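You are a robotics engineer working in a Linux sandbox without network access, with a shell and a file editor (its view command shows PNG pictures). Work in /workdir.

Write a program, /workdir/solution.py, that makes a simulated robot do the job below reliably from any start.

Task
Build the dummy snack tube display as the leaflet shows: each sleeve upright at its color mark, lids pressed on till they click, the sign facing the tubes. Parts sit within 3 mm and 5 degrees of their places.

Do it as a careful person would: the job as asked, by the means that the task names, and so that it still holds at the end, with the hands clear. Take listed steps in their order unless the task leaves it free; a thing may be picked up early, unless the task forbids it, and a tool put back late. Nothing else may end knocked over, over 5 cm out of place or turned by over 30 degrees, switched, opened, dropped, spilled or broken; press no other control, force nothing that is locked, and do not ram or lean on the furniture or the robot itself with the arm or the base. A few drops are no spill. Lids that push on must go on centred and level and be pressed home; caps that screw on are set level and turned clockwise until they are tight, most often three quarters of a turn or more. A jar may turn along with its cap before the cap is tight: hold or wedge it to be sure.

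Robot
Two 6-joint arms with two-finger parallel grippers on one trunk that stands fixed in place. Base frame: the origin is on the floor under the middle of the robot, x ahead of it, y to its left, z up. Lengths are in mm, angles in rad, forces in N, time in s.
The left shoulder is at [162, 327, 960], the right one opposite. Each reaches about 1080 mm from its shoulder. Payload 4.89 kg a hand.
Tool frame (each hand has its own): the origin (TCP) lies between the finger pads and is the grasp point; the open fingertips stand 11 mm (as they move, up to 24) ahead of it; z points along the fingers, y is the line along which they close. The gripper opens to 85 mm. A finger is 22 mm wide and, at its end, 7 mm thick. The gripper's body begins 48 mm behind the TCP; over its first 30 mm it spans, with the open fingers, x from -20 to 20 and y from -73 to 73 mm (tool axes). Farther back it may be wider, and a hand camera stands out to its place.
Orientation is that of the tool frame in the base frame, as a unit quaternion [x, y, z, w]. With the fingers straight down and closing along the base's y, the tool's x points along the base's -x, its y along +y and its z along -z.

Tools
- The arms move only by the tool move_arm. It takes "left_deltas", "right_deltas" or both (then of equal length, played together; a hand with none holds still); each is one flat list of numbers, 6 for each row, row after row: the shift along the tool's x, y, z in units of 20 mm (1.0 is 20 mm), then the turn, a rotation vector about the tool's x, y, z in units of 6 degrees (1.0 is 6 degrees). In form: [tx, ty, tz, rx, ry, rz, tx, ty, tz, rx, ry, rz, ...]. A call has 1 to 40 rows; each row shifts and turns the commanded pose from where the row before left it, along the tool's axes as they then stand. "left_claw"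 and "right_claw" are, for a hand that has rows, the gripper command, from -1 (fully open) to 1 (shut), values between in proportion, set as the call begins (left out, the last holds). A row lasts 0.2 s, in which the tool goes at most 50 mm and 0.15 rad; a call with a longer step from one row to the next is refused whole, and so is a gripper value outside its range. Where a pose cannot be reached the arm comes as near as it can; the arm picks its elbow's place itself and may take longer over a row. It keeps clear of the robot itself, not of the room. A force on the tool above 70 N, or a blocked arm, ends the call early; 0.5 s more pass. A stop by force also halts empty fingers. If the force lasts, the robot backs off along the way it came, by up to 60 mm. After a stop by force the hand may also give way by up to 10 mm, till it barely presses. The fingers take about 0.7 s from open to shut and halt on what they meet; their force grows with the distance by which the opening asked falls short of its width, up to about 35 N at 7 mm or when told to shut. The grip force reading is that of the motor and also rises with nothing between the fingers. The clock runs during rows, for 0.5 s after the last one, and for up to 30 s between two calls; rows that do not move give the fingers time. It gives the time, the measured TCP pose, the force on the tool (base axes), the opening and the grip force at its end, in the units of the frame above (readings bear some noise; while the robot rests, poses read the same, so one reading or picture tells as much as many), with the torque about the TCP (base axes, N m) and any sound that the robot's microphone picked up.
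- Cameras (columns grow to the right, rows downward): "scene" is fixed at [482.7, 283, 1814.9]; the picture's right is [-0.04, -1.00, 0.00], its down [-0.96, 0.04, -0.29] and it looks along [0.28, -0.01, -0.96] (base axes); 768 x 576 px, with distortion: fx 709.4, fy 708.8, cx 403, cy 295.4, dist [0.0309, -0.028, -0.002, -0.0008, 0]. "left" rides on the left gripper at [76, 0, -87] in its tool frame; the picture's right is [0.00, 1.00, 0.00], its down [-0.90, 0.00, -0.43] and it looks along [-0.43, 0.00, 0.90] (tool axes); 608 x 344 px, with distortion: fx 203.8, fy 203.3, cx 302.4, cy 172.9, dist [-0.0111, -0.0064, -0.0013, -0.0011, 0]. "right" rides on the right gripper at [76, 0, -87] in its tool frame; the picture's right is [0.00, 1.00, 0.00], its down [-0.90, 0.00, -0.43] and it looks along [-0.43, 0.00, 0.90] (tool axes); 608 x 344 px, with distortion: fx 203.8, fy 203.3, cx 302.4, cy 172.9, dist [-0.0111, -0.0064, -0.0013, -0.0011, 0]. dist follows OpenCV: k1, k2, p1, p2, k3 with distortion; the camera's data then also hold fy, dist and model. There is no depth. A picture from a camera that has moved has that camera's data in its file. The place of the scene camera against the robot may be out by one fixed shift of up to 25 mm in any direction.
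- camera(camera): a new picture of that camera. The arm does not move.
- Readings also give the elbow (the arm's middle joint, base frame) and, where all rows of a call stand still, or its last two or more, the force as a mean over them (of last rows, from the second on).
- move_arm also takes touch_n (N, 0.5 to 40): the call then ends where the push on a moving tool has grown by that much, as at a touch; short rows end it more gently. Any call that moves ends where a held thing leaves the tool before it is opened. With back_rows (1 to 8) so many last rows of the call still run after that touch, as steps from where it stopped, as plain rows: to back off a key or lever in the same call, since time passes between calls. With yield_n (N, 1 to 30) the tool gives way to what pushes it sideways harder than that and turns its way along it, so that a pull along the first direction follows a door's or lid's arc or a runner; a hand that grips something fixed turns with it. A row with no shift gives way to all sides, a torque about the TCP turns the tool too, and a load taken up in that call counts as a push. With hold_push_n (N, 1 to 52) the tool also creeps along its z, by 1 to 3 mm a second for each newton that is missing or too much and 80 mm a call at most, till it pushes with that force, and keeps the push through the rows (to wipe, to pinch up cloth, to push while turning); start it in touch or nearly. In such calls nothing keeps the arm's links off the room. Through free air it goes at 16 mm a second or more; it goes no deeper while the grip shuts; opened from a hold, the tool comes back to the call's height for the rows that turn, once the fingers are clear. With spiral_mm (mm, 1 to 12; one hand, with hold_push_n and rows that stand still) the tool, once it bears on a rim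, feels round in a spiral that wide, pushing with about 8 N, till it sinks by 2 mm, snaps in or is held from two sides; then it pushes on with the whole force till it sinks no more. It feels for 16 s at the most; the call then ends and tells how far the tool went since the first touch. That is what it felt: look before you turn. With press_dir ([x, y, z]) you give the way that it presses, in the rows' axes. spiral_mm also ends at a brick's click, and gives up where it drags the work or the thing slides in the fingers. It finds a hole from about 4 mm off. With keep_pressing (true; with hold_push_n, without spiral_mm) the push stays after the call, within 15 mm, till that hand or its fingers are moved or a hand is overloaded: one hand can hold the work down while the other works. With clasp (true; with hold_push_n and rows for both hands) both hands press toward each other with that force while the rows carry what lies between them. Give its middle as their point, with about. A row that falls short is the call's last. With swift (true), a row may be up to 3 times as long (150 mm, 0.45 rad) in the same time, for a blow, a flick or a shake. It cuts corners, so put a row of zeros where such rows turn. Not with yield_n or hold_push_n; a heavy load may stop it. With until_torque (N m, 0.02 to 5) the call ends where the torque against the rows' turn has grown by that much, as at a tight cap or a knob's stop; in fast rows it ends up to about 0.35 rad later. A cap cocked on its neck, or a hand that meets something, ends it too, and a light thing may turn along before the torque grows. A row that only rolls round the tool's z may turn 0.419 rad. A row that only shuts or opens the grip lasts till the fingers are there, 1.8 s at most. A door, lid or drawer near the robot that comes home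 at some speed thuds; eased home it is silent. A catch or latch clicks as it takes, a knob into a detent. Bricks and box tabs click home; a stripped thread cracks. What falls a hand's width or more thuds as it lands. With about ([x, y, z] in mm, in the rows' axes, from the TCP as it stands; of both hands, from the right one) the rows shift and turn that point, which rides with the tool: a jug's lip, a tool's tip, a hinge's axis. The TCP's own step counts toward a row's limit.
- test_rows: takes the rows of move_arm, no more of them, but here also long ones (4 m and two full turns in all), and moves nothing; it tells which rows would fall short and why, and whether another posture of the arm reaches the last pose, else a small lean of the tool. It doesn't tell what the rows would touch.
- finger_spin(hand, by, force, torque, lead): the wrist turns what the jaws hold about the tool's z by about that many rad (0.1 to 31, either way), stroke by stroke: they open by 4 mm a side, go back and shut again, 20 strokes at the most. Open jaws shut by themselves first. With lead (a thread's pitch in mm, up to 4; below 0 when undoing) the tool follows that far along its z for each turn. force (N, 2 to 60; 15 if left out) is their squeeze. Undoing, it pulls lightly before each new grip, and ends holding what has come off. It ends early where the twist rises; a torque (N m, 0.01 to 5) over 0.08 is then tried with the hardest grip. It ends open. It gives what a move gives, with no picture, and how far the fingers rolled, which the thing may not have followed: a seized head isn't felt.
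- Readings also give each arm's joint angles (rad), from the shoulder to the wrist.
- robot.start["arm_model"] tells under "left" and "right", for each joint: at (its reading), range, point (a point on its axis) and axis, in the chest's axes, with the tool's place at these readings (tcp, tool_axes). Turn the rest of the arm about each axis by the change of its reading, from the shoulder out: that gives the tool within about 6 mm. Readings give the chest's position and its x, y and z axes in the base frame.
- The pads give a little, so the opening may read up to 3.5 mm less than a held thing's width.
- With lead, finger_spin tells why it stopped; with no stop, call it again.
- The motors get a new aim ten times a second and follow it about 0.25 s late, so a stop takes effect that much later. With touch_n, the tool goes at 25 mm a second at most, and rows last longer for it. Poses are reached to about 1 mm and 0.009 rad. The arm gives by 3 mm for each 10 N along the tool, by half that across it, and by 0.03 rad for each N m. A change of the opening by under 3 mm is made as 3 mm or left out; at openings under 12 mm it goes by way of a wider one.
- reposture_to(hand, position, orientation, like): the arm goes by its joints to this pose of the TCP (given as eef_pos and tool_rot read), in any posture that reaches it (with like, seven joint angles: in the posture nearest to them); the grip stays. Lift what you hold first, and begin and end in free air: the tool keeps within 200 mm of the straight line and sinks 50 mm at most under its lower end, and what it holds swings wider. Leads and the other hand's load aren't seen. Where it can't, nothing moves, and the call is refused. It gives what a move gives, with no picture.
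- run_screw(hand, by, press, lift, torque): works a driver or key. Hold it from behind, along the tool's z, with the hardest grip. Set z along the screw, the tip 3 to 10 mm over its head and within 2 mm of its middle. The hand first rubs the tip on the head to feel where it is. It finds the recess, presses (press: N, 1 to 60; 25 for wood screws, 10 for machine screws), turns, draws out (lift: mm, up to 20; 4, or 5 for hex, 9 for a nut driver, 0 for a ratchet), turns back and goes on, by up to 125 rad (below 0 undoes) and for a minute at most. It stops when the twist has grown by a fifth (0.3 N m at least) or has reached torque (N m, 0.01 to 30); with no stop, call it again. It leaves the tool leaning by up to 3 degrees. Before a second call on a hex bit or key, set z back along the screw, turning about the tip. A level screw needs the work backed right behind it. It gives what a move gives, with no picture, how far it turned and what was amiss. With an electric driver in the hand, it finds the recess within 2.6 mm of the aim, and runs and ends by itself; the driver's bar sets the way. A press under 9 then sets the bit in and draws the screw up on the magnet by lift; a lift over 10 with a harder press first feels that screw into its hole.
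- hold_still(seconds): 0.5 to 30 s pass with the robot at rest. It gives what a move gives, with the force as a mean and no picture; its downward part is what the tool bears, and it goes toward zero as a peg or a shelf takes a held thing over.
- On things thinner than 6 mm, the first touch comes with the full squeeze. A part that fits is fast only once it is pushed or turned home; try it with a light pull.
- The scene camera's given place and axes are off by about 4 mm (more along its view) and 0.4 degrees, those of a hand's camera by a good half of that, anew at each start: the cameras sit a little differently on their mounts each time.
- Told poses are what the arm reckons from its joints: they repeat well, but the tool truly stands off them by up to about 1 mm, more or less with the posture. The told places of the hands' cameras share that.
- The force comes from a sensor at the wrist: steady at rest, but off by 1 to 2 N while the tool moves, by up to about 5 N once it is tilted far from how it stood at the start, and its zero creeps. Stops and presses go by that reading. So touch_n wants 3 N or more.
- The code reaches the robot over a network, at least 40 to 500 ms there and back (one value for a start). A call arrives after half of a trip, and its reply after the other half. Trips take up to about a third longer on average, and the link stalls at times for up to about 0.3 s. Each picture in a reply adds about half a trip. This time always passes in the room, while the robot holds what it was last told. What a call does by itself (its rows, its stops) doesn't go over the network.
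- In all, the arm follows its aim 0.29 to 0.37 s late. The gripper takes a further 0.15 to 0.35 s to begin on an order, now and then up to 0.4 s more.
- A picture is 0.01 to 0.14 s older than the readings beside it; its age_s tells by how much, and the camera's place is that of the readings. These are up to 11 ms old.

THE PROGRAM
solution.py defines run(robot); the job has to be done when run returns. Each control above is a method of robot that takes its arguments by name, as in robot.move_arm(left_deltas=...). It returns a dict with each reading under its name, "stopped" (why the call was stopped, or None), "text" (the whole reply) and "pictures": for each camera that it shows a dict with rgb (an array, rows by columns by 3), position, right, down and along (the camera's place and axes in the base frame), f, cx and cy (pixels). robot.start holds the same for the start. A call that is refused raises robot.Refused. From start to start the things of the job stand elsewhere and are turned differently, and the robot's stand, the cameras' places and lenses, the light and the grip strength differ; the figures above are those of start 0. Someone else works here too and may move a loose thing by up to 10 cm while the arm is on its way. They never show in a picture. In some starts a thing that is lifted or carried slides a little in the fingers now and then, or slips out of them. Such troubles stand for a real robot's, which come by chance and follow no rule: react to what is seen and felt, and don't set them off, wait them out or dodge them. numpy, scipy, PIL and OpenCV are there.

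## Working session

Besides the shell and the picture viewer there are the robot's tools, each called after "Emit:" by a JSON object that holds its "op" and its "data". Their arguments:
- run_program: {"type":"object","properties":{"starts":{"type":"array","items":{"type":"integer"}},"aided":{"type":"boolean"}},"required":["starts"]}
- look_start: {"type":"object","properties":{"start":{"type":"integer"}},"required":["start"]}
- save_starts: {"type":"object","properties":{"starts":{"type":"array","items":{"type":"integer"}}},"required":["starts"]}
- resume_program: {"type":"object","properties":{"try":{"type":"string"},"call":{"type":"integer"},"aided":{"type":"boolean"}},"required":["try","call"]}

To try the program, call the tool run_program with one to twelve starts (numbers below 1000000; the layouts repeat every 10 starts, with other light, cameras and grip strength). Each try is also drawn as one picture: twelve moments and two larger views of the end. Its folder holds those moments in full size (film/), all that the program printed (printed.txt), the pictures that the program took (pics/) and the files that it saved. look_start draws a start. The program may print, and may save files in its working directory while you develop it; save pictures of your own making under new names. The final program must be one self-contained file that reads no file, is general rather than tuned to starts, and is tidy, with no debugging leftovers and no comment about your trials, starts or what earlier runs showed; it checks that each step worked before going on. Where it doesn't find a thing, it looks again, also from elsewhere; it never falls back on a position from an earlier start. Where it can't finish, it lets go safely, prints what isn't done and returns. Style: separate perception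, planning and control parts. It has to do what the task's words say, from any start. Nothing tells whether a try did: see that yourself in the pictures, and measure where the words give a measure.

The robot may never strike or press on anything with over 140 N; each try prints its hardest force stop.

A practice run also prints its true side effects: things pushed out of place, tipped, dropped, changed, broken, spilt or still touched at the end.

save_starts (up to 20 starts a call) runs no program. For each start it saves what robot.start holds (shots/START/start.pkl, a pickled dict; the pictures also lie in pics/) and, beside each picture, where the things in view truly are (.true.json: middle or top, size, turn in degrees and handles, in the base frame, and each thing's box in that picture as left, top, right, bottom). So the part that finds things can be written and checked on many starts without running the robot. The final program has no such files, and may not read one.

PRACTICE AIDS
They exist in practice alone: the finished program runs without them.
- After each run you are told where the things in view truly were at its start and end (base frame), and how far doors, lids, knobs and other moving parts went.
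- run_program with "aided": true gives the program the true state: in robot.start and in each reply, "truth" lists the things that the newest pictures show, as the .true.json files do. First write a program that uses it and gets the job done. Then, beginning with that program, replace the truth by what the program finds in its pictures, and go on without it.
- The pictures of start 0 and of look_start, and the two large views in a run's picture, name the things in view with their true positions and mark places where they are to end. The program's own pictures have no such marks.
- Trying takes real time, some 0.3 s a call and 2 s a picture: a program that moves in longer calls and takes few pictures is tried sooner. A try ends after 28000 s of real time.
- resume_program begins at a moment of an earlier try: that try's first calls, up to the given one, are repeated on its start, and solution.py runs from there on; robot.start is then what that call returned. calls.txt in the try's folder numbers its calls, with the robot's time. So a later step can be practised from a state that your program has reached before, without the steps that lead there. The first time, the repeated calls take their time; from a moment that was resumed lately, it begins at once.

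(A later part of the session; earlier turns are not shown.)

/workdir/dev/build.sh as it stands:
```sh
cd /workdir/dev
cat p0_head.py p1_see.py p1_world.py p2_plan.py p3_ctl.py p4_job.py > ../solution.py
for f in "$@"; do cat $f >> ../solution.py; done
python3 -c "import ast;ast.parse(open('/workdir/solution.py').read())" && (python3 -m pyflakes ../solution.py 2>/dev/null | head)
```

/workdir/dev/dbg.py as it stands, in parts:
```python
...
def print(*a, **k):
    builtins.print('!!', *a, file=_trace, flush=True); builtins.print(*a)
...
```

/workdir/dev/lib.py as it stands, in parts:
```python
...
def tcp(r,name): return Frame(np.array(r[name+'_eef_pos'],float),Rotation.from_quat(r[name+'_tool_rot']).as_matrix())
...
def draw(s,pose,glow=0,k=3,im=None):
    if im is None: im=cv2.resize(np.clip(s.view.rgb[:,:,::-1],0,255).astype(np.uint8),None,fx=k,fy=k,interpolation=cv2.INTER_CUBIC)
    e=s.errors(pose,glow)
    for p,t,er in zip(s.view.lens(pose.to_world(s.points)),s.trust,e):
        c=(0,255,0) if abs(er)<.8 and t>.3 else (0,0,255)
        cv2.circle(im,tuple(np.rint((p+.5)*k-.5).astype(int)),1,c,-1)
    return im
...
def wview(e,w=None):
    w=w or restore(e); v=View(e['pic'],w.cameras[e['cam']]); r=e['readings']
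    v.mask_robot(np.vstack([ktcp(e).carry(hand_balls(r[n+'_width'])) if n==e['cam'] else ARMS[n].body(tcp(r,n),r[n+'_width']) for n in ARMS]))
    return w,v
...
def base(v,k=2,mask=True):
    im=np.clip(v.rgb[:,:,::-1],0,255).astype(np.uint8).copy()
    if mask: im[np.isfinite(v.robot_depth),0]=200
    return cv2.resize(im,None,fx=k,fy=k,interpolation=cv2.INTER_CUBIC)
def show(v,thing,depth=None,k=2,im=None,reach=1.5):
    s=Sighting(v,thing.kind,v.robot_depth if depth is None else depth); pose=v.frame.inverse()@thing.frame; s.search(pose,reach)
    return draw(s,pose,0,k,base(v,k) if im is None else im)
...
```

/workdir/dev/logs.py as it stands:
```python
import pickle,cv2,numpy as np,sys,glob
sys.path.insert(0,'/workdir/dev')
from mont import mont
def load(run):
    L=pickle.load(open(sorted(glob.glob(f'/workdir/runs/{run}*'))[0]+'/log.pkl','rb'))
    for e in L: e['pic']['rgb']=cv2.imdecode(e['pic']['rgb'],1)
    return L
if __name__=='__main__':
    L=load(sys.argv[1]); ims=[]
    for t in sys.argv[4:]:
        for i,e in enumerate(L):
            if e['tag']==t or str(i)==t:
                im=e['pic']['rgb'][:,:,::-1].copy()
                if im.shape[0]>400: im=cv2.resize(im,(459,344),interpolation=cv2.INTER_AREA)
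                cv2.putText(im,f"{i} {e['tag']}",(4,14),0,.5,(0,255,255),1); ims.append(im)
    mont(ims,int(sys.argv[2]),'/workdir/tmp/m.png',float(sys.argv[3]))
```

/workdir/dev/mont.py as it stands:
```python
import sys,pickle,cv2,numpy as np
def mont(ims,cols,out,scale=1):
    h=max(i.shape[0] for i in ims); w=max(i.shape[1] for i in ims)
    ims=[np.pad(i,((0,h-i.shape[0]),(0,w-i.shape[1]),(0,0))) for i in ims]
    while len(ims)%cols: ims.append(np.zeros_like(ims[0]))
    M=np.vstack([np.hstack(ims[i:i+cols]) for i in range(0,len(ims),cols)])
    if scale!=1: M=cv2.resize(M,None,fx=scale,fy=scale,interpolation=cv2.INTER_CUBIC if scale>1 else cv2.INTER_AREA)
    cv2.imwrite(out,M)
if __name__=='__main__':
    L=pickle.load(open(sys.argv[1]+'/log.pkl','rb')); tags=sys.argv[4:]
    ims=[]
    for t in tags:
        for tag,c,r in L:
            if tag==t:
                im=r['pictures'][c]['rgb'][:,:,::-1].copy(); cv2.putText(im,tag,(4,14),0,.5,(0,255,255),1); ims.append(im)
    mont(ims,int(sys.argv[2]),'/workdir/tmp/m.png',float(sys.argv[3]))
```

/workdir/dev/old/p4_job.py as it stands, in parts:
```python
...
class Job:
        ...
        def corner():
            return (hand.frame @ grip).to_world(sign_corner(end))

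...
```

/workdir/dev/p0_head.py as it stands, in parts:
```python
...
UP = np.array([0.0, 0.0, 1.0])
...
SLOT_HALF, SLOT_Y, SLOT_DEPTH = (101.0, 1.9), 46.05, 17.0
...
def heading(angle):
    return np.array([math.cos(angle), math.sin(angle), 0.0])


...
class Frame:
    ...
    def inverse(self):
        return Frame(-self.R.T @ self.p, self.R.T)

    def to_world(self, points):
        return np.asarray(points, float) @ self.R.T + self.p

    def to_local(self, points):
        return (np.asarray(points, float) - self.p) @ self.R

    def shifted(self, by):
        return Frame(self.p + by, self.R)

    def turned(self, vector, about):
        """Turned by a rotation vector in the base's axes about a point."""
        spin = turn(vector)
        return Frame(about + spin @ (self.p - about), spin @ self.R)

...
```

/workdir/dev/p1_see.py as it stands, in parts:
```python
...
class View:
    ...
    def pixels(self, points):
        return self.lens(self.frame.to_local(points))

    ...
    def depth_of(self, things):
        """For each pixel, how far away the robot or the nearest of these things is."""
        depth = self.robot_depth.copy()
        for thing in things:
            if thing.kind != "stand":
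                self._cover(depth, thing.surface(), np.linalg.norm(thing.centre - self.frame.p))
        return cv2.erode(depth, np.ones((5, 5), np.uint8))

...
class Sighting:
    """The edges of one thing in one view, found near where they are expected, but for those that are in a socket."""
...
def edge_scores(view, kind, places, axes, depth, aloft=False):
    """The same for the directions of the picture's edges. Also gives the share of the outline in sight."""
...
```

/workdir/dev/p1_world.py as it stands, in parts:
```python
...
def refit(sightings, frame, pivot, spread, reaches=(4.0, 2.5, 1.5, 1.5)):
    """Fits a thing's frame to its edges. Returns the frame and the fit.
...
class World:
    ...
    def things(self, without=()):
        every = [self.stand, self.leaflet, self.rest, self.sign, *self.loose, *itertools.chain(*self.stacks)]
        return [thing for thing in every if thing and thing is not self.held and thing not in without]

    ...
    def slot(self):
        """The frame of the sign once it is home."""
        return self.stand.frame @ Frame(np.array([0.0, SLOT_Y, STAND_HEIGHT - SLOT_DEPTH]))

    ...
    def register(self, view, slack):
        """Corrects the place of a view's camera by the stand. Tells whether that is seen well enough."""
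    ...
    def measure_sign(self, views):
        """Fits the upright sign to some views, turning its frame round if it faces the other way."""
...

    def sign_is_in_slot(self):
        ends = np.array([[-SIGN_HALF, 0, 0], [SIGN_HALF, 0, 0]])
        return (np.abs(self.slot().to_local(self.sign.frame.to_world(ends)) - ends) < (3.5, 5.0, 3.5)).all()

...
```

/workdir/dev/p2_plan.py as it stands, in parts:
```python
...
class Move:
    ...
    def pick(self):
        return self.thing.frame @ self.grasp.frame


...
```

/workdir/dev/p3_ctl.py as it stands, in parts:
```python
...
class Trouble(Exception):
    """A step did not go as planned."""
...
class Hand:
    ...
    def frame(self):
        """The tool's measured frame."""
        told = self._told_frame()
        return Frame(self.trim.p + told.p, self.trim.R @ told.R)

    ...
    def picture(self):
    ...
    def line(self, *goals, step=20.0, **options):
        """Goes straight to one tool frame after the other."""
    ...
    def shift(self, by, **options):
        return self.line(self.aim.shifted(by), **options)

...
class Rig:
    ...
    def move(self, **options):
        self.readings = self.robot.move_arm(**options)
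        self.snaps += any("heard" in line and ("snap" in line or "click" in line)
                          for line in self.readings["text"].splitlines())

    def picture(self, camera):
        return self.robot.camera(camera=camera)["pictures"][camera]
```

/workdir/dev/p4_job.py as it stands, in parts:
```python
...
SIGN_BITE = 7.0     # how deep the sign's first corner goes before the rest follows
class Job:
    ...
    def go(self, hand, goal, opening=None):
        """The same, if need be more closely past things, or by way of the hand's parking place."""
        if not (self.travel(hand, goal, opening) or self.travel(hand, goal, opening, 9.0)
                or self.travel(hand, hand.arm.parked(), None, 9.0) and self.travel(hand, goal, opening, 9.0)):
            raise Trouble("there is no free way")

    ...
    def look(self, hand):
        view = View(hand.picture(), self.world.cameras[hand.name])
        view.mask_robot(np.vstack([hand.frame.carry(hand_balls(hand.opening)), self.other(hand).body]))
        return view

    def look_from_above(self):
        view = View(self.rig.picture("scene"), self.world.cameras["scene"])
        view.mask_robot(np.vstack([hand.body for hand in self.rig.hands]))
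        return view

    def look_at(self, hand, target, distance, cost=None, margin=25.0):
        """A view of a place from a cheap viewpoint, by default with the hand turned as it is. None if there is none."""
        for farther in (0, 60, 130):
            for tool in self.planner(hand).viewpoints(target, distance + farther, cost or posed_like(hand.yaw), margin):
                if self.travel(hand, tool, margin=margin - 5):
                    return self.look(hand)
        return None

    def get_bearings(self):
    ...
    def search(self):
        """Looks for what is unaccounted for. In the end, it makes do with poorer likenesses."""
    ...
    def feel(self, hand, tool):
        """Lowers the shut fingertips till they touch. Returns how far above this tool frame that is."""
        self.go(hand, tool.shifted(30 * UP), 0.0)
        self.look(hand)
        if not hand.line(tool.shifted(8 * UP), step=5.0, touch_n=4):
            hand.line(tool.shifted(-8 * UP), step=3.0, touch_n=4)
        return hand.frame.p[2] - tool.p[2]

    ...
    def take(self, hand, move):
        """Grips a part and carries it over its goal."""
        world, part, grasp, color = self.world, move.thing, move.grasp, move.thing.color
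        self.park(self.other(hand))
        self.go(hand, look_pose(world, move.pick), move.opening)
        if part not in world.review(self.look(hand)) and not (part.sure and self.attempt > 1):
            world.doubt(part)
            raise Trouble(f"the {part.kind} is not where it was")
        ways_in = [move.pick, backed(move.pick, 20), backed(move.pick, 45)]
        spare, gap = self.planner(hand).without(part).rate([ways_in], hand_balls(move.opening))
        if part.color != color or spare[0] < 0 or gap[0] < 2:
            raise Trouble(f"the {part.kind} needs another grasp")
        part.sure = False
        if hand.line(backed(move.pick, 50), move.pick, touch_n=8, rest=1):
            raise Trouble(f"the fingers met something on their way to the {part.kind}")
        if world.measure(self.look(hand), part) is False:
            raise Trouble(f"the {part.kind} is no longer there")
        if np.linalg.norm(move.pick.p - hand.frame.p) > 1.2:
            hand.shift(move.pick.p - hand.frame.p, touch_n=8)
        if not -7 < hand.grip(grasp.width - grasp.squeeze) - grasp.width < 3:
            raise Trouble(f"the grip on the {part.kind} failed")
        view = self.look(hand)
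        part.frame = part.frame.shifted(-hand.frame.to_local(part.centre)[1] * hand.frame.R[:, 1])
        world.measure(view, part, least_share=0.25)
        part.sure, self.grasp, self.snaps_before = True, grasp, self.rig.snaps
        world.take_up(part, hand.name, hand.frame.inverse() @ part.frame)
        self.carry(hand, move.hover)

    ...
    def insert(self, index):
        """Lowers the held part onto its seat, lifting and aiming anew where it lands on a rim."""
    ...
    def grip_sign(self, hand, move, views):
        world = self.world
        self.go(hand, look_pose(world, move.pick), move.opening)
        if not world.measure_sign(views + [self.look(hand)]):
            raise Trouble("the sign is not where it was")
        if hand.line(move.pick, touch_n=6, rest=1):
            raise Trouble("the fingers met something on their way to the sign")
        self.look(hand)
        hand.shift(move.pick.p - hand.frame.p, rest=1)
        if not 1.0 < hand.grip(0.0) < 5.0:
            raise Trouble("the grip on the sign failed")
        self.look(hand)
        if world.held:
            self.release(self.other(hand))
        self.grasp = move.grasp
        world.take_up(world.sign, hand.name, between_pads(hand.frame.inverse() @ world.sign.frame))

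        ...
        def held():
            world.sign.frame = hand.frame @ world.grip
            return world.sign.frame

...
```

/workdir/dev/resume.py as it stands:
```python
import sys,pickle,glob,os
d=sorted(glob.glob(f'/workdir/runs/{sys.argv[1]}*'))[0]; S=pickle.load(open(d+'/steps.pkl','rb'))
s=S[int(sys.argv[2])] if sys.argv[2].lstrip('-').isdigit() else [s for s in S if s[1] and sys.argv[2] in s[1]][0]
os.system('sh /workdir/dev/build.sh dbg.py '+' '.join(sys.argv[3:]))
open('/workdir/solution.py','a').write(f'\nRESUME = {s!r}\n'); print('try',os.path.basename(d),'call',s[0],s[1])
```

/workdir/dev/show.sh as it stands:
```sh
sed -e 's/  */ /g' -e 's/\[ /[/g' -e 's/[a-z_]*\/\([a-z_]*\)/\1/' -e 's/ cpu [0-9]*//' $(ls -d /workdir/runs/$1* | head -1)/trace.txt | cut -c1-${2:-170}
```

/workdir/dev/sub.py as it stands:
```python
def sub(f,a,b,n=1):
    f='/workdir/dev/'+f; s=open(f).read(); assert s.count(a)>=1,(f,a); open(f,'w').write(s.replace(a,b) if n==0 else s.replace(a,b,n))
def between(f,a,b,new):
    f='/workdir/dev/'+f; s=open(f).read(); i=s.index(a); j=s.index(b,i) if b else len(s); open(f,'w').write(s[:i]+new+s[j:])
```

```bash
cd /workdir/dev; for r in 30 32 34 35 36 37 38 39; do echo == $r; sh show.sh 021_start$r 200 | awk '/grip_sign/{f=1} f' | grep -E "measure_held|register|TOUCH|!!" | cut -c1-130; done
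```

```text
== 30
 register True [-1.9 -1.6 0.6]
 measure_held True same err[1.3 -1.3 -0.2] tilt 6
 . 625.1 insert_sign l n7 touch=4 p[860.3 222.1 917.6] e[-0.1 0.2 2.9] r[1 4 1] F[-1. -0.6 0.7] T[14 23 5] w2.8 TOUCH 
 register True [-1.6 -2.4 0. ]
 measure_held True same err[0.6 -0.9 -0.1] tilt 1
 register True [-3.2 0.8 -1. ]
 register True [-1.4 3. -0.9]
!! The display is built.
== 32
 register True [0.6 2.3 -3.1]
 measure_held True same err[0.2 -0.1 0.6] tilt 5
 . 561.7 insert_sign l n7 touch=4 p[866.4 235. 917.9] e[-1. 0.1 2.6] r[5 0 1] F[-0.6 0.4 -0.8] T[0 -2 -1] w2.9 TOUCH 
 register True [-0.6 2.6 -3.1]
 measure_held True same err[-0.4 0. 0. ] tilt 0
 register True [0.1 -0.1 -0.7]
 register True [0.2 -0.1 -0.6]
!! The display is built.
== 34
 measure_held True SLID [5.7 0.1 3. ] 0.3 err[0.2 1.6 0.4] tilt 0
 register True [-0.5 5.2 -2. ]
 measure_held True same err[-0.3 1.4 0.8] tilt 5
 . 606.5 insert_sign l n7 touch=4 p[863.1 397.5 916.2] e[-0. -0.4 3.2] r[-4 2 0] F[0. 0.7 1. ] T[-2 43 -19] w3.2 TOUCH 
 register True [0.1 6.1 -1.9]
 measure_held True same err[0.5 1.7 1. ] tilt 1
 register True [3.2 3.1 -2.3]
 register True [4.2 -0.2 -2. ]
!! The display is built.
== 35
 register True [-0.7 0.5 -1.3]
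 measure_held True same err[-0.1 0.3 -0.1] tilt 5
 . 687.4 insert_sign l n7 touch=4 p[737.4 325.3 917.5] e[-0.5 0.3 3. ] r[2 -2 2] F[0.6 0.9 0. ] T[-12 -19 -1] w2.8 TOUCH 
 register True [-1.4 -0. -0.6]
 measure_held True same err[-0.9 -0.1 0.1] tilt 0
 register True [1.2 0.1 2. ]
 register True [0.5 -1.2 1.6]
!! The display is built.
== 36
 register True [-1.7 -1.4 2.1]
 measure_held True same err[-0.6 0.9 -0.4] tilt 5
 . 542.7 insert_sign l n7 touch=4 p[850.8 241.9 917.5] e[-0.5 0.1 3.4] r[2 4 -3] F[0.2 1.1 -0.4] T[-9 20 -2] w2.9 TOUCH 
 register True [-1.9 -1.4 2. ]
 measure_held True same err[-0.3 0.5 -0.1] tilt 0
 register True [-0.1 -0.1 2. ]
 register True [-0.4 0.2 1.9]
!! The display is built.
== 37
 register True [-0.4 -1.2 -1. ]
 measure_held True same err[1.3 -2.4 5.7] tilt 2
 . 569.2 insert_sign r n10 touch=3 p[907.3 -381.3 936.2] e[-0.6 0.7 6. ] r[1 1 -2] F[0.4 -0.7 1.4] T[14 8 -2] w2.9 TOUCH 
 . 577.5 insert_sign r n10 touch=3 p[909.1 -382.6 936.2] e[0.7 -0.4 6. ] r[2 -1 -1] F[0.1 -0.5 0.9] T[11 3 -2] w2.9 TOUCH 
 . 583.0 insert_sign r n10 touch=3 p[907.2 -381.9 936. ] e[-0.1 0. 5.4] r[3 0 -1] F[-0.2 0.1 0.6] T[4 0 0] w2.9 TOUCH 
 register True [-0.5 -0.8 -0.6]
 measure_held True SLID [-9.1 -0.6 9.1] 4.0 err[2.1 -0.6 -4.1] tilt 2
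 register True [-0.4 -1.3 -0.8]
 measure_held True SLID [-0.1 0.4 -5.7] 0.1 err[2.5 -0.1 1.4] tilt 1
 register True [3.2 -1. 0.9]
 register True [1.5 -2.9 0.6]
!! The display is built.
== 38
 register True [0.7 3.2 1.6]
 measure_held True same err[1.4 0.6 0.4] tilt 5
 . 549.2 insert_sign r n9 touch=3 p[837.7 -394.6 928.6] e[3.3 3.5 0.1] r[-21 27 1] F[-0.5 -0.4 0.2] T[-15 4 1] w2.8 TOUCH 
 . 552.6 insert_sign r n7 touch=4 p[838.2 -395.9 918.9] e[-1. 0.1 3.3] r[12 -12 0] F[-1.1 0.2 0. ] T[9 9 2] w2.8 TOUCH 
 register True [0.9 2.3 1.3]
 measure_held True same err[1.3 0.2 1. ] tilt 2
!! setting up the sign: the sign doesn't go down the slot
 register True [0.8 2.8 1.5]
 measure_held True same err[1.5 1.2 0.7] tilt 5
 . 575.2 insert_sign r n8 touch=3 p[836.4 -395.5 929.9] e[2.1 2.1 1.4] r[-16 10 4] F[-0.5 -0.1 0.1] T[-13 8 3] w2.8 TOUCH 
 . 577.6 insert_sign r n7 touch=4 p[837.8 -396.6 930. ] e[-0.1 0.3 13.1] r[-2 8 4] F[-0.5 0. 0.8] T[-11 22 2] w2.8 TOUCH 
 register True [0.9 2.7 1.3]
 measure_held True same err[2. 1.4 -0.4] tilt 2
!! setting up the sign: the sign doesn't go down the slot
 register True [0.4 2.9 1.6]
 measure_held True same err[2.1 1.6 -0.4] tilt 6
 . 601.1 insert_sign r n9 touch=3 p[834.8 -396.6 929. ] e[0.8 1.3 0.6] r[-15 14 1] F[-0.4 -0.1 -0.1] T[-7 10 2] w2.8 TOUCH 
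 . 603.8 insert_sign r n7 touch=4 p[836.5 -397.4 927. ] e[0.2 0.6 11. ] r[11 -4 0] F[-0.4 0.3 0. ] T[10 21 3] w2.8 TOUCH 
 register True [0.4 2.4 1.4]
 measure_held True SLID [5.4 0.2 -2.1] 2.0 err[0.9 0.3 1.1] tilt 3
!! setting up the sign: the sign doesn't go down the slot
 register True [0.4 2.7 1.7]
 measure_held True same err[1.6 -0.4 0.8] tilt 5
 . 627.5 insert_sign r n8 touch=3 p[835.9 -395.8 930. ] e[2.1 2.8 1.1] r[-8 10 1] F[0.1 -0.4 -0.8] T[15 1 2] w2.8 TOUCH 
 . 631.8 insert_sign r n7 touch=4 p[837. -397. 918.5] e[-0.4 0.2 1.5] r[-4 10 1] F[-1.2 0.4 0.1] T[5 18 2] w2.8 TOUCH 
 register True [0.7 2.2 1.3]
 measure_held True same err[1.9 0.2 0.6] tilt 1
 register True [-0.2 1.6 3. ]
 register True [0.7 1.6 2.9]
!! The display is built.
== 39
 register True [-0.4 1.3 -1.9]
 measure_held True SLID [-7.1 -0.4 4.2] 3.0 err[-2. -1. 0.1] tilt 2
 . 570.0 insert_sign l n7 touch=4 p[897.3 391.1 918.8] e[0.4 -0. 2.9] r[-8 4 3] F[0.6 -0.9 1. ] T[-5 3 -1] w2.9 TOUCH 
 register True [-0.4 1.3 -2.1]
 measure_held True same err[-1.6 -0.1 -0.1] tilt 1
 register True [-2.6 -1.1 -2. ]
 register True [-2.7 1.5 -2. ]
!! The display is built.
```

```bash
cd /workdir/dev; cat > /tmp/a.py <<'EOF'
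exec(open('/workdir/dev/lib.py').read())
ims=[]
for run in ('021_start37','021_start38','021_start39','021_start34'):
    L=load(run)
    idx=[i for i,e in enumerate(L) if 'look_at' in e['tag'] and 'measure_sign_in_hand' in e['tag']]
    print(run,idx)
    for i in idx[:1]:
        e=L[i]; w,v=wview(e); w.register(v,3.0)
        tool=tcp(e['readings'],w.holder); w.held.frame=tool@w.grip
        s=Sighting(v,'sign',v.depth_of(w.things()),w.stand,aloft=True); pose=v.frame.inverse()@w.held.frame; s.search(pose,1.5)
        im=draw(s,pose,0,3,base(v,3,False)); c=v.pixels(w.held.centre)*3
        x0=int(np.clip(c[0]-400,0,im.shape[1]-800)); y0=int(np.clip(c[1]-330,0,im.shape[0]-660)); ims.append(im[y0:y0+660,x0:x0+800])
mont(ims,2,'/workdir/tmp/m.png',1.0)
EOF
python3 /tmp/a.py
```

```text
021_start37 [101, 110, 116]
021_start38 [103, 109, 110, 115, 116, 122, 123, 129]
021_start39 [99, 105]
021_start34 [101, 106]
```

View /workdir/tmp/m.png

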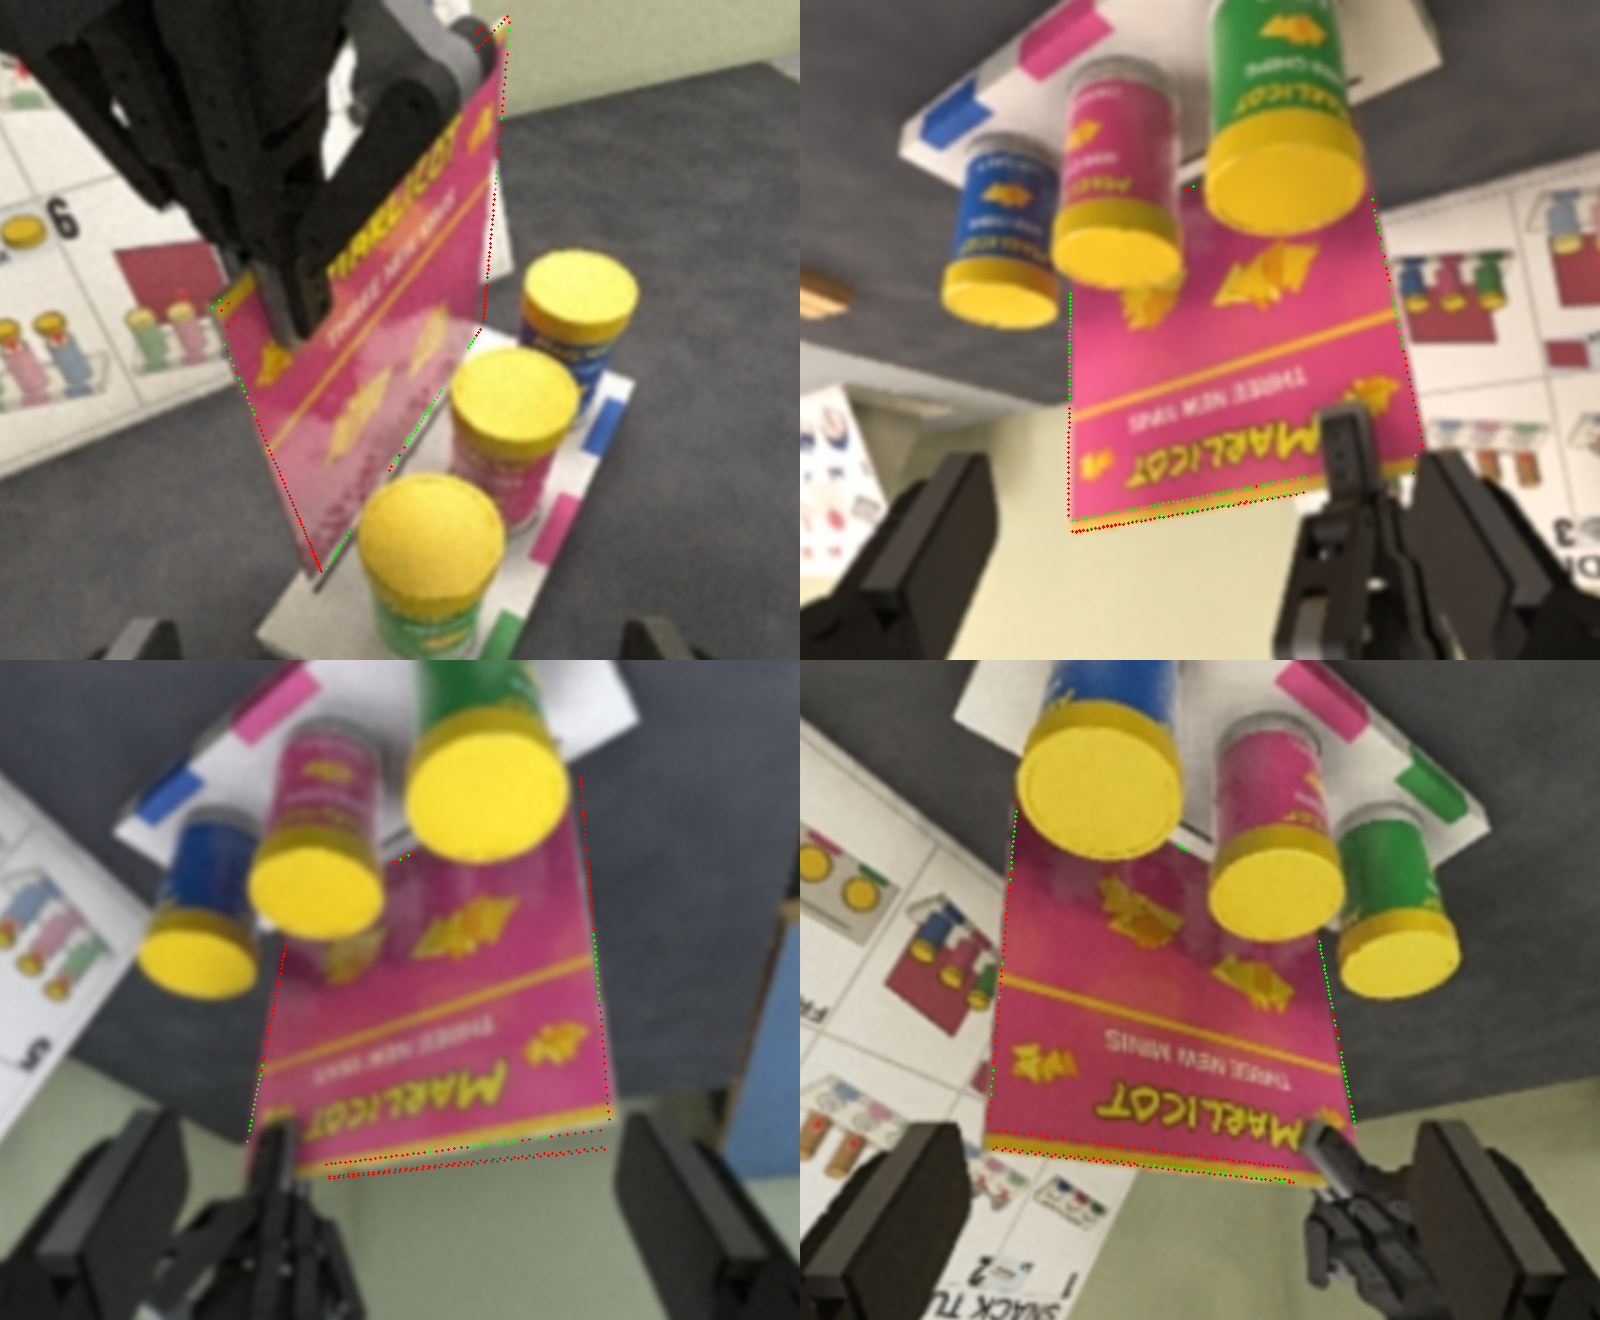

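```bash
cd /workdir/dev; cat > /tmp/ed.py <<'EOF'
import sys; sys.path.insert(0,'/workdir/dev')
from sub import *
J='p4_job.py'
between(J,'''        self.look(hand)
        error = corner * 1.005''','''        self.look(hand)
        held()
''','''        hand.picture()
        press = math.copysign(2.0 + min(self.attempt, 3), corner[0])    # on the slot's end, so that the far corner fits
        error = corner + (press, 0, SLOT_DEPTH - SIGN_BITE) - slot.to_local(held().to_world(corner))
        hand.shift(slot.R @ (error * [1, 0, 1]), step=2.0, touch_n=5)
        hand.line(hand.aim.turned(math.asin(held().R[2, 0]) * slot.R[:, 1], held().to_world(corner)), step=2.0, touch_n=5)
        hand.shift(-0.7 * press * slot.R[:, 0], step=1.0)
        hand.shift(-(SLOT_DEPTH - SIGN_BITE + 3) * UP, step=2.0, touch_n=5)
''')
sub(J,'''        self.look(hand)
        held()
''','''        hand.picture()
        held()
''')
sub(J,'''        self.go(hand, tool.shifted(30 * UP), 0.0)
        self.look(hand)
''','''        self.go(hand, tool.shifted(30 * UP), 0.0)
        hand.picture()
''')
sub(J,'''        self.look(hand)
        hand.shift(move.pick.p - hand.frame.p, rest=1)''','''        hand.picture()
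        hand.shift(move.pick.p - hand.frame.p, rest=1)''')
sub(J,'''            raise Trouble("the grip on the sign failed")
        self.look(hand)
''','''            raise Trouble("the grip on the sign failed")
        hand.picture()
''')
sub('p1_world.py','< (3.5, 5.0, 3.5)).all()','< (4.5, 5.0, 6.0)).all()')
EOF
python3 /tmp/ed.py; sh build.sh dbg.py; python3 resume.py 021_start38 sign
```

```text
try 021_start38 call 253 setting up the sign
```

Emit:
{"op": "resume_program", "data": {"try": "021_start38", "call": 253, "aided": true}}

```text
start 38: the program ran to its end; ended at 598 s after 53 calls; force stops 0; side effects: none; picture: runs/025_start38/film.png
truly, at the start (base frame, mm): display stand middle [752.0, -418.0, 751.0], turned -133.0 degrees; ballast weight middle [657.0, -275.0, 754.0], turned -65.0 degrees; wooden core middle [823.0, -139.0, 781.0], turned 82.0 degrees; green sleeve middle [900.0, -195.0, 783.0], turned -89.0 degrees; ballast weight middle [617.0, -358.0, 754.0], turned -62.0 degrees; wooden core middle [867.0, -456.0, 781.0], turned 143.0 degrees; pink sleeve middle [926.0, -300.0, 783.0], turned 150.0 degrees; ballast weight middle [684.0, -633.0, 754.0], turned -21.0 degrees; wooden core middle [995.0, -360.0, 781.0], turned -9.0 degrees; blue sleeve middle [1014.0, -103.0, 783.0], turned -94.0 degrees; display sign middle [447.0, -695.0, 835.0], turned 126.0 degrees; tube lid middle [468.0, -528.0, 747.0], turned 131.0 degrees; tube lid middle [530.0, -457.0, 747.0], turned 41.0 degrees; tube lid middle [592.0, -703.0, 747.0], turned -92.0 degrees; sign rest middle [449.0, -693.0, 750.0], turned -144.0 degrees
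truly, at the end (base frame, mm): display stand middle [752.0, -418.0, 751.0], turned -133.0 degrees; ballast weight middle [801.0, -345.0, 772.0], turned -65.0 degrees; green sleeve middle [800.0, -345.0, 810.0], turned -88.0 degrees; ballast weight middle [742.0, -408.0, 772.0], turned -62.0 degrees; pink sleeve middle [742.0, -409.0, 810.0], turned 140.0 degrees; ballast weight middle [683.0, -472.0, 772.0], turned -20.0 degrees; blue sleeve middle [683.0, -472.0, 810.0], turned -94.0 degrees; display sign middle [784.0, -449.0, 836.0], turned -133.0 degrees; tube lid middle [683.0, -472.0, 848.0], turned 131.0 degrees; tube lid middle [742.0, -409.0, 848.0], turned 41.0 degrees; tube lid middle [800.0, -345.0, 848.0], turned -97.0 degrees; sign rest middle [449.0, -693.0, 750.0], turned -145.0 degrees; mold panel middle [281.0, -876.0, 773.0], turned -45.0 degrees; mold panel middle [255.0, -902.0, 773.0], turned -45.0 degrees
The display is built.
t=598 cpu=10 pics=21
```

```bash
cd /workdir/dev; sh show.sh 025 150 | awk '/line_up_sign/{f=1} f' | grep -v "^ #" | cut -c1-140
```

```text
 true sign in slot [-2.6 0.7 36. ] tilt 5
 measure_stand True [753.4 -418.1 741.1] -133.01 err[1.4 -0.1 1.6] tilt 0
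 . 537.5 line_up_sign r n4 p[840.4 -393.2 940.8] e[-0.3 -0.3 0. ] r[4 0 -1] F[-0.4 -0.3 -0.6] T[11 -6 -1] w2.8 
 true sign in slot [-1.2 0.7 28. ] tilt 5
 measure_stand True [753. -417.9 741.1] -132.99 err[1. 0.1 1.6] tilt 0
 . 540.5 insert_sign r n10 touch=3 p[840.1 -392.7 930.9] e[-0.2 -0.1 0.3] r[4 0 -1] F[-0.1 -0.1 -0.2] T[11 -3 0] w2.8 
 true sign in slot [-1.2 0.7 18. ] tilt 5
 . 542.4 insert_sign r n5 touch=5 p[845.9 -387.3 930.8] e[-0.1 -0.3 0. ] r[-3 4 0] F[-1.7 -0.8 0.3] T[-7 3 2] w2.8 
 . 544.9 insert_sign r n9 touch=5 p[835. -398.6 929. ] e[-0.4 -0.3 0.2] r[1 2 -1] F[-0.9 -0.5 -0.2] T[-4 12 0] w2.8 
 . 546.1 insert_sign r n2 p[834.2 -399.5 928.1] e[-0.3 -0.2 -0.7] r[3 1 -1] F[-0.1 0.4 -1.1] T[4 -2 0] w2.8 
 . 548.3 insert_sign r n7 touch=5 p[834.5 -399.1 918.8] e[0. 0.2 3. ] r[-2 3 -1] F[0.1 0.4 0.9] T[1 1 -1] w2.8 TOUCH 
 true sign in slot [0.2 0.6 0. ] tilt 0
 . 549.9 look_at l n3 p[755.8 -272.3 980. ] e[0.4 -0.4 0.7] r[-4 -2 -3] F[1.1 -0.3 -0.6] T[-4 18 -11] w85.3 
 true sign in slot [0.9 -0.1 0. ] tilt 0
 register True [0.7 2.7 1.6]
 measure_held True same err[1.6 0.1 1.4] tilt 0
 . 554.4 steady_sign r n3 open=24 p[834.6 -399.2 919. ] e[0. 0. 0.1] r[-1 6 0] F[-0.2 -0.2 0.1] T[9 -1 1] w23.9 
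 true sign in slot [0.9 -0.1 0. ] tilt 0
 . 557.7 steady_sign r n12 p[845.6 -409.3 918.7] e[0.4 -0.2 -0.3] r[-2 3 0] F[-0.4 0. -0.2] T[3 -3 1] w23.9 
 true sign in slot [0.3 3.5 0. ] tilt 2
 . 559.6 steady_sign r n5 p[847.3 -411.3 918.8] e[-0.3 -0.2 0. ] r[-1 3 0] F[-1.1 0.7 -0.4] T[0 -6 3] w23.9 
 true sign in slot [1. 4.1 0. ] tilt 3
 . 561.5 steady_sign r n5 p[845.8 -409.5 918.6] e[0.7 -0.2 0. ] r[-1 2 0] F[0. -0.1 -0.3] T[7 3 2] w23.9 
 true sign in slot [1. 4.1 0. ] tilt 3
 . 564.0 steady_sign r n8 p[834.4 -399.1 918.8] e[-0.3 0.3 -0.3] r[-1 2 0] F[0.2 0.1 -0.1] T[3 6 -1] w23.9 
 true sign in slot [1. 4.1 0. ] tilt 3
 . 566.5 steady_sign r n8 p[831. -395.1 918.8] e[0.5 -0. 0.4] r[0 2 0] F[0.3 0. 0. ] T[6 6 3] w23.9 
 true sign in slot [0.3 3.5 0. ] tilt 2
 . 571.0 steady_sign r n18 p[824.7 -390.1 919.4] e[-0.6 0.3 0.6] r[0 1 0] F[0.1 -0.5 -0.1] T[14 3 0] w23.9 
 true sign in slot [0.8 -1.5 0. ] tilt 1
 . 573.5 steady_sign r n8 p[827.1 -391.6 918.8] e[0.3 0.1 -0.5] r[-1 1 0] F[-0.2 0. -0.3] T[5 0 0] w23.9 
 true sign in slot [0.8 -1.5 0. ] tilt 1
 . 575.7 steady_sign r n6 p[833.9 -399. 918.7] e[-0.2 -0.6 -0.3] r[-1 1 0] F[-0.6 0.3 -0.1] T[0 -6 1] w23.9 
 . 577.6 steady_sign r n6 p[833.8 -399. 969. ] e[-0.4 -0.4 0. ] r[-1 1 0] F[-0.5 0.1 -0.6] T[5 -6 -1] w23.9 
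 . 586.4 park l n40 open=85 p[374.5 635.6 1097.3] e[0.9 1.2 -2.7] r[-5 -1 -1] F[1. 0.2 0. ] T[-2 14 2] w85.3 
 . 587.5 park l n2 open=85 p[374.6 635.7 1097.2] e[1. 1.3 -2.8] r[-3 1 -1] F[0.9 -0.2 -0.3] T[4 12 1] w85.3 
 . 591.1 look_at r n14 p[718.5 -426. 1017. ] e[-0. -0.8 -0.2] r[0 -4 -2] F[-0.7 0. 0.3] T[7 -8 3] w23.9 
 true sign in slot [0.8 -1.5 0. ] tilt 1
 register True [-0.8 2.1 2.9]
 . 593.9 look_at r n9 p[761. -381.3 1017.1] e[-0.9 0.6 -0.1] r[1 -3 0] F[-1. -0.4 0.5] T[14 -12 9] w23.9 
 true sign in slot [0.8 -1.5 0. ] tilt 1
 register True [1.1 1.7 2.9]
 measure_sign True [785.2 -449.1 837.7] yaw -133.1 tilt 1.0 err[1.2 -0.1 1.7] tilt 1
 sign_lean -1.4 foot [0.8 0.4 0.6]
 sign_lean -1.4 foot [0.8 0.4 0.6]
--- step 1 call 305: None
 . 598.4 park r n17 open=85 p[373.6 -634.5 1099.8] e[-0. 0.2 -0.2] r[7 1 1] F[0.1 0.1 0.1] w85.3 
!! The display is built.
```

```bash
cd /workdir/runs; for d in 017_* 021_*; do echo -n "$d: "; awk '/^== /{n++; k=$3} /left the tool/&&/^!!/{printf "LOST(%s#%d) ", k, n} /SLID/{printf "slid(%s#%d) ", k, n} /not where it was/&&/^!!/{printf "moved?(%s#%d) ", k, n} /^--- step.*sign/{k="sign"}' $d/trace.txt; echo; done
```

```text
017_start22: 
017_start23: LOST([654.3#1) slid([753.9#4) slid([879.4#6) moved?([698.4#14) moved?([697.9#15) 
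017_start25: 
017_start26: LOST([785.9#6) LOST([678.#13) 
017_start27: 
017_start28: LOST([#4) moved?(sign#13) 
017_start29: 
021_start30: LOST(weight#1) LOST(core#6) slid(core#8) 
021_start31: LOST(weight#1) 
021_start32: slid(weight#2) slid(lid#13) 
021_start33: 
021_start34: LOST(weight#1) slid(sign#13) 
021_start35: slid(weight#2) slid(weight#2) slid(weight#3) slid(core#8) 
021_start36: 
021_start37: moved?(sleeve#8) slid(sign#13) slid(sign#13) 
021_start38: slid(sign#13) 
021_start39: slid(sign#13) 
```

```bash
cd /workdir/dev; cat > /tmp/a.py <<'EOF'
exec(open('/workdir/dev/lib.py').read())
ims=[]
rng=np.random.default_rng(0)
for r in (30,32,34,35,36,37,38,39):
    L=load(f'021_start{r}')
    idx=[i for i,e in enumerate(L) if e['tag'].endswith('grip_sign')]
    for i in [k for k in idx if k-1 not in idx]:
        e=L[i]; w,v=wview(e); sign=w.sign; d=v.depth_of(w.things([sign])); out=[]
        for k in range(12):
            sh=np.zeros(3) if k==0 else rng.uniform(20,90)*heading(rng.uniform(0,7))
            f=sign.frame.shifted(sh)
            f2,fit=refit([Sighting(v,'sign',d,w.stand)],f,f,[1,1,.5,.004,.002,.005,0.3],(3.,2.,1.5))
            sc,share=edge_scores(v,'sign',f.p[None],f.R,d)
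            out.append(f'{fit.match:.2f}/{sc[0]:.2f}'+(f'({fit.count})' if k==0 else ''))
        print(r,i,' '.join(out))
        ims.append(show(v,sign,d,1))
mont(ims,3,'/workdir/tmp/m.png',0.9)
EOF
python3 /tmp/a.py
```

```text
30 104 0.95/0.92(96) 0.00/-0.00 0.05/0.47 0.10/0.15 0.00/0.01 0.00/0.45 0.00/-0.02 0.09/0.12 0.00/-0.00 0.00/0.03 0.02/-0.01 0.21/0.23
32 98 0.96/0.94(94) 0.01/0.04 0.01/-0.02 0.11/-0.01 0.01/0.03 0.02/-0.01 0.00/0.00 0.02/-0.03 0.00/-0.01 0.01/-0.08 0.02/-0.03 0.02/-0.01
34 93 0.89/0.44(92) 0.00/0.01 0.01/0.08 0.02/0.02 0.00/0.00 0.44/0.24 0.00/0.00 0.01/0.01 0.08/0.00 0.15/0.14 0.18/0.14 0.00/0.01
34 98 0.95/0.90(84) 0.00/-0.05 0.00/-0.05 0.02/-0.05 0.00/-0.06 0.02/0.01 0.00/-0.03 0.03/0.02 0.02/0.00 0.01/-0.02 0.00/-0.05 0.00/-0.07
35 118 0.95/0.93(96) 0.00/0.02 0.06/-0.10 0.22/0.04 0.12/0.15 0.03/0.03 0.00/-0.00 0.01/-0.01 0.07/0.04 0.16/0.17 0.93/0.50 0.01/0.03
36 100 0.91/0.85(123) 0.01/0.03 0.08/0.05 0.00/0.00 0.00/-0.00 0.00/-0.00 0.14/0.15 0.02/0.10 0.06/0.05 0.00/0.00 0.00/-0.01 0.00/0.00
37 98 0.93/0.91(90) 0.00/0.00 0.00/0.00 0.00/0.01 0.15/0.24 0.00/0.00 0.00/-0.00 0.01/0.06 0.02/0.11 0.11/0.20 0.00/0.51 0.00/0.02
38 100 0.97/0.95(94) 0.09/0.04 0.00/-0.00 0.00/0.00 0.00/0.11 0.01/0.01 0.97/0.40 0.00/-0.00 0.02/0.14 0.00/0.00 0.00/0.00 0.04/-0.01
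39 96 0.95/0.94(92) 0.05/-0.01 0.03/0.12 0.01/-0.01 0.00/-0.01 0.00/-0.01 0.02/0.34 0.00/-0.02 0.16/0.17 0.05/0.01 0.00/-0.03 0.12/0.05
```

View /workdir/tmp/m.png

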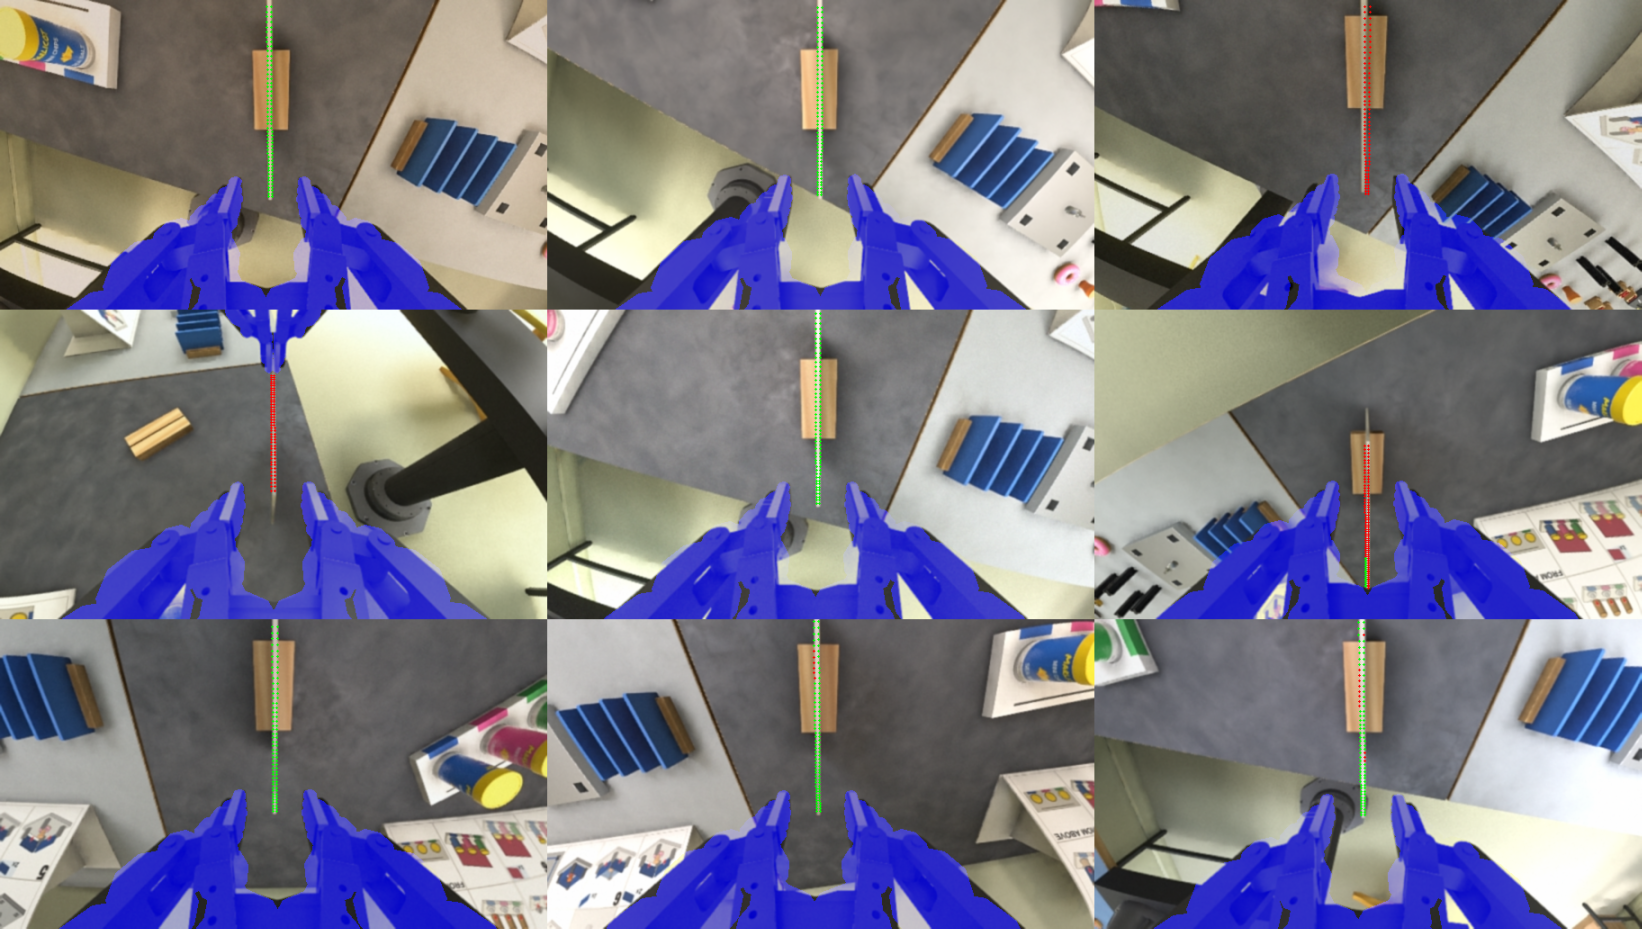

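```bash
cd /workdir/dev; cat > /tmp/ed.py <<'EOF'
import sys; sys.path.insert(0,'/workdir/dev')
from sub import *
sub('p1_world.py','    def sign_is_in_slot','''    def sign_is_gone(self, view):
        """Whether a view shows that the sign is no longer where it was measured."""
        sighting, frame = Sighting(view, "sign", view.depth_of(self.things([self.sign])), self.stand), self.sign.frame
        fit = refit([sighting], frame, frame, [1.5, 1.5, 0.5, 0.005, 0.002, 0.005, 0.3], (4.0, 2.0, 1.5))[1]
        return fit.count > 30 and fit.match < 0.5

    def sign_is_in_slot''')
sub('p4_job.py','''        if not world.measure_sign(views + [self.look(hand)]):
''','''        view = self.look(hand)
        if world.sign_is_gone(view) or not world.measure_sign(views + [view]):
''')
EOF
python3 /tmp/ed.py; sh build.sh dbg.py
cat > sumry.sh <<'EOF'
cd /workdir/runs; for d in $1_*; do echo "== $d $(tail -1 $d/printed.txt)"; grep -E "^!!" $d/trace.txt | grep -v "display is built" | cut -c4-150 | uniq -c | head -${2:-12}; grep -E "true sign in slot" $d/trace.txt | tail -1;  grep sign_lean $d/trace.txt | tail -1; done
EOF
```

```text
(no output)
```

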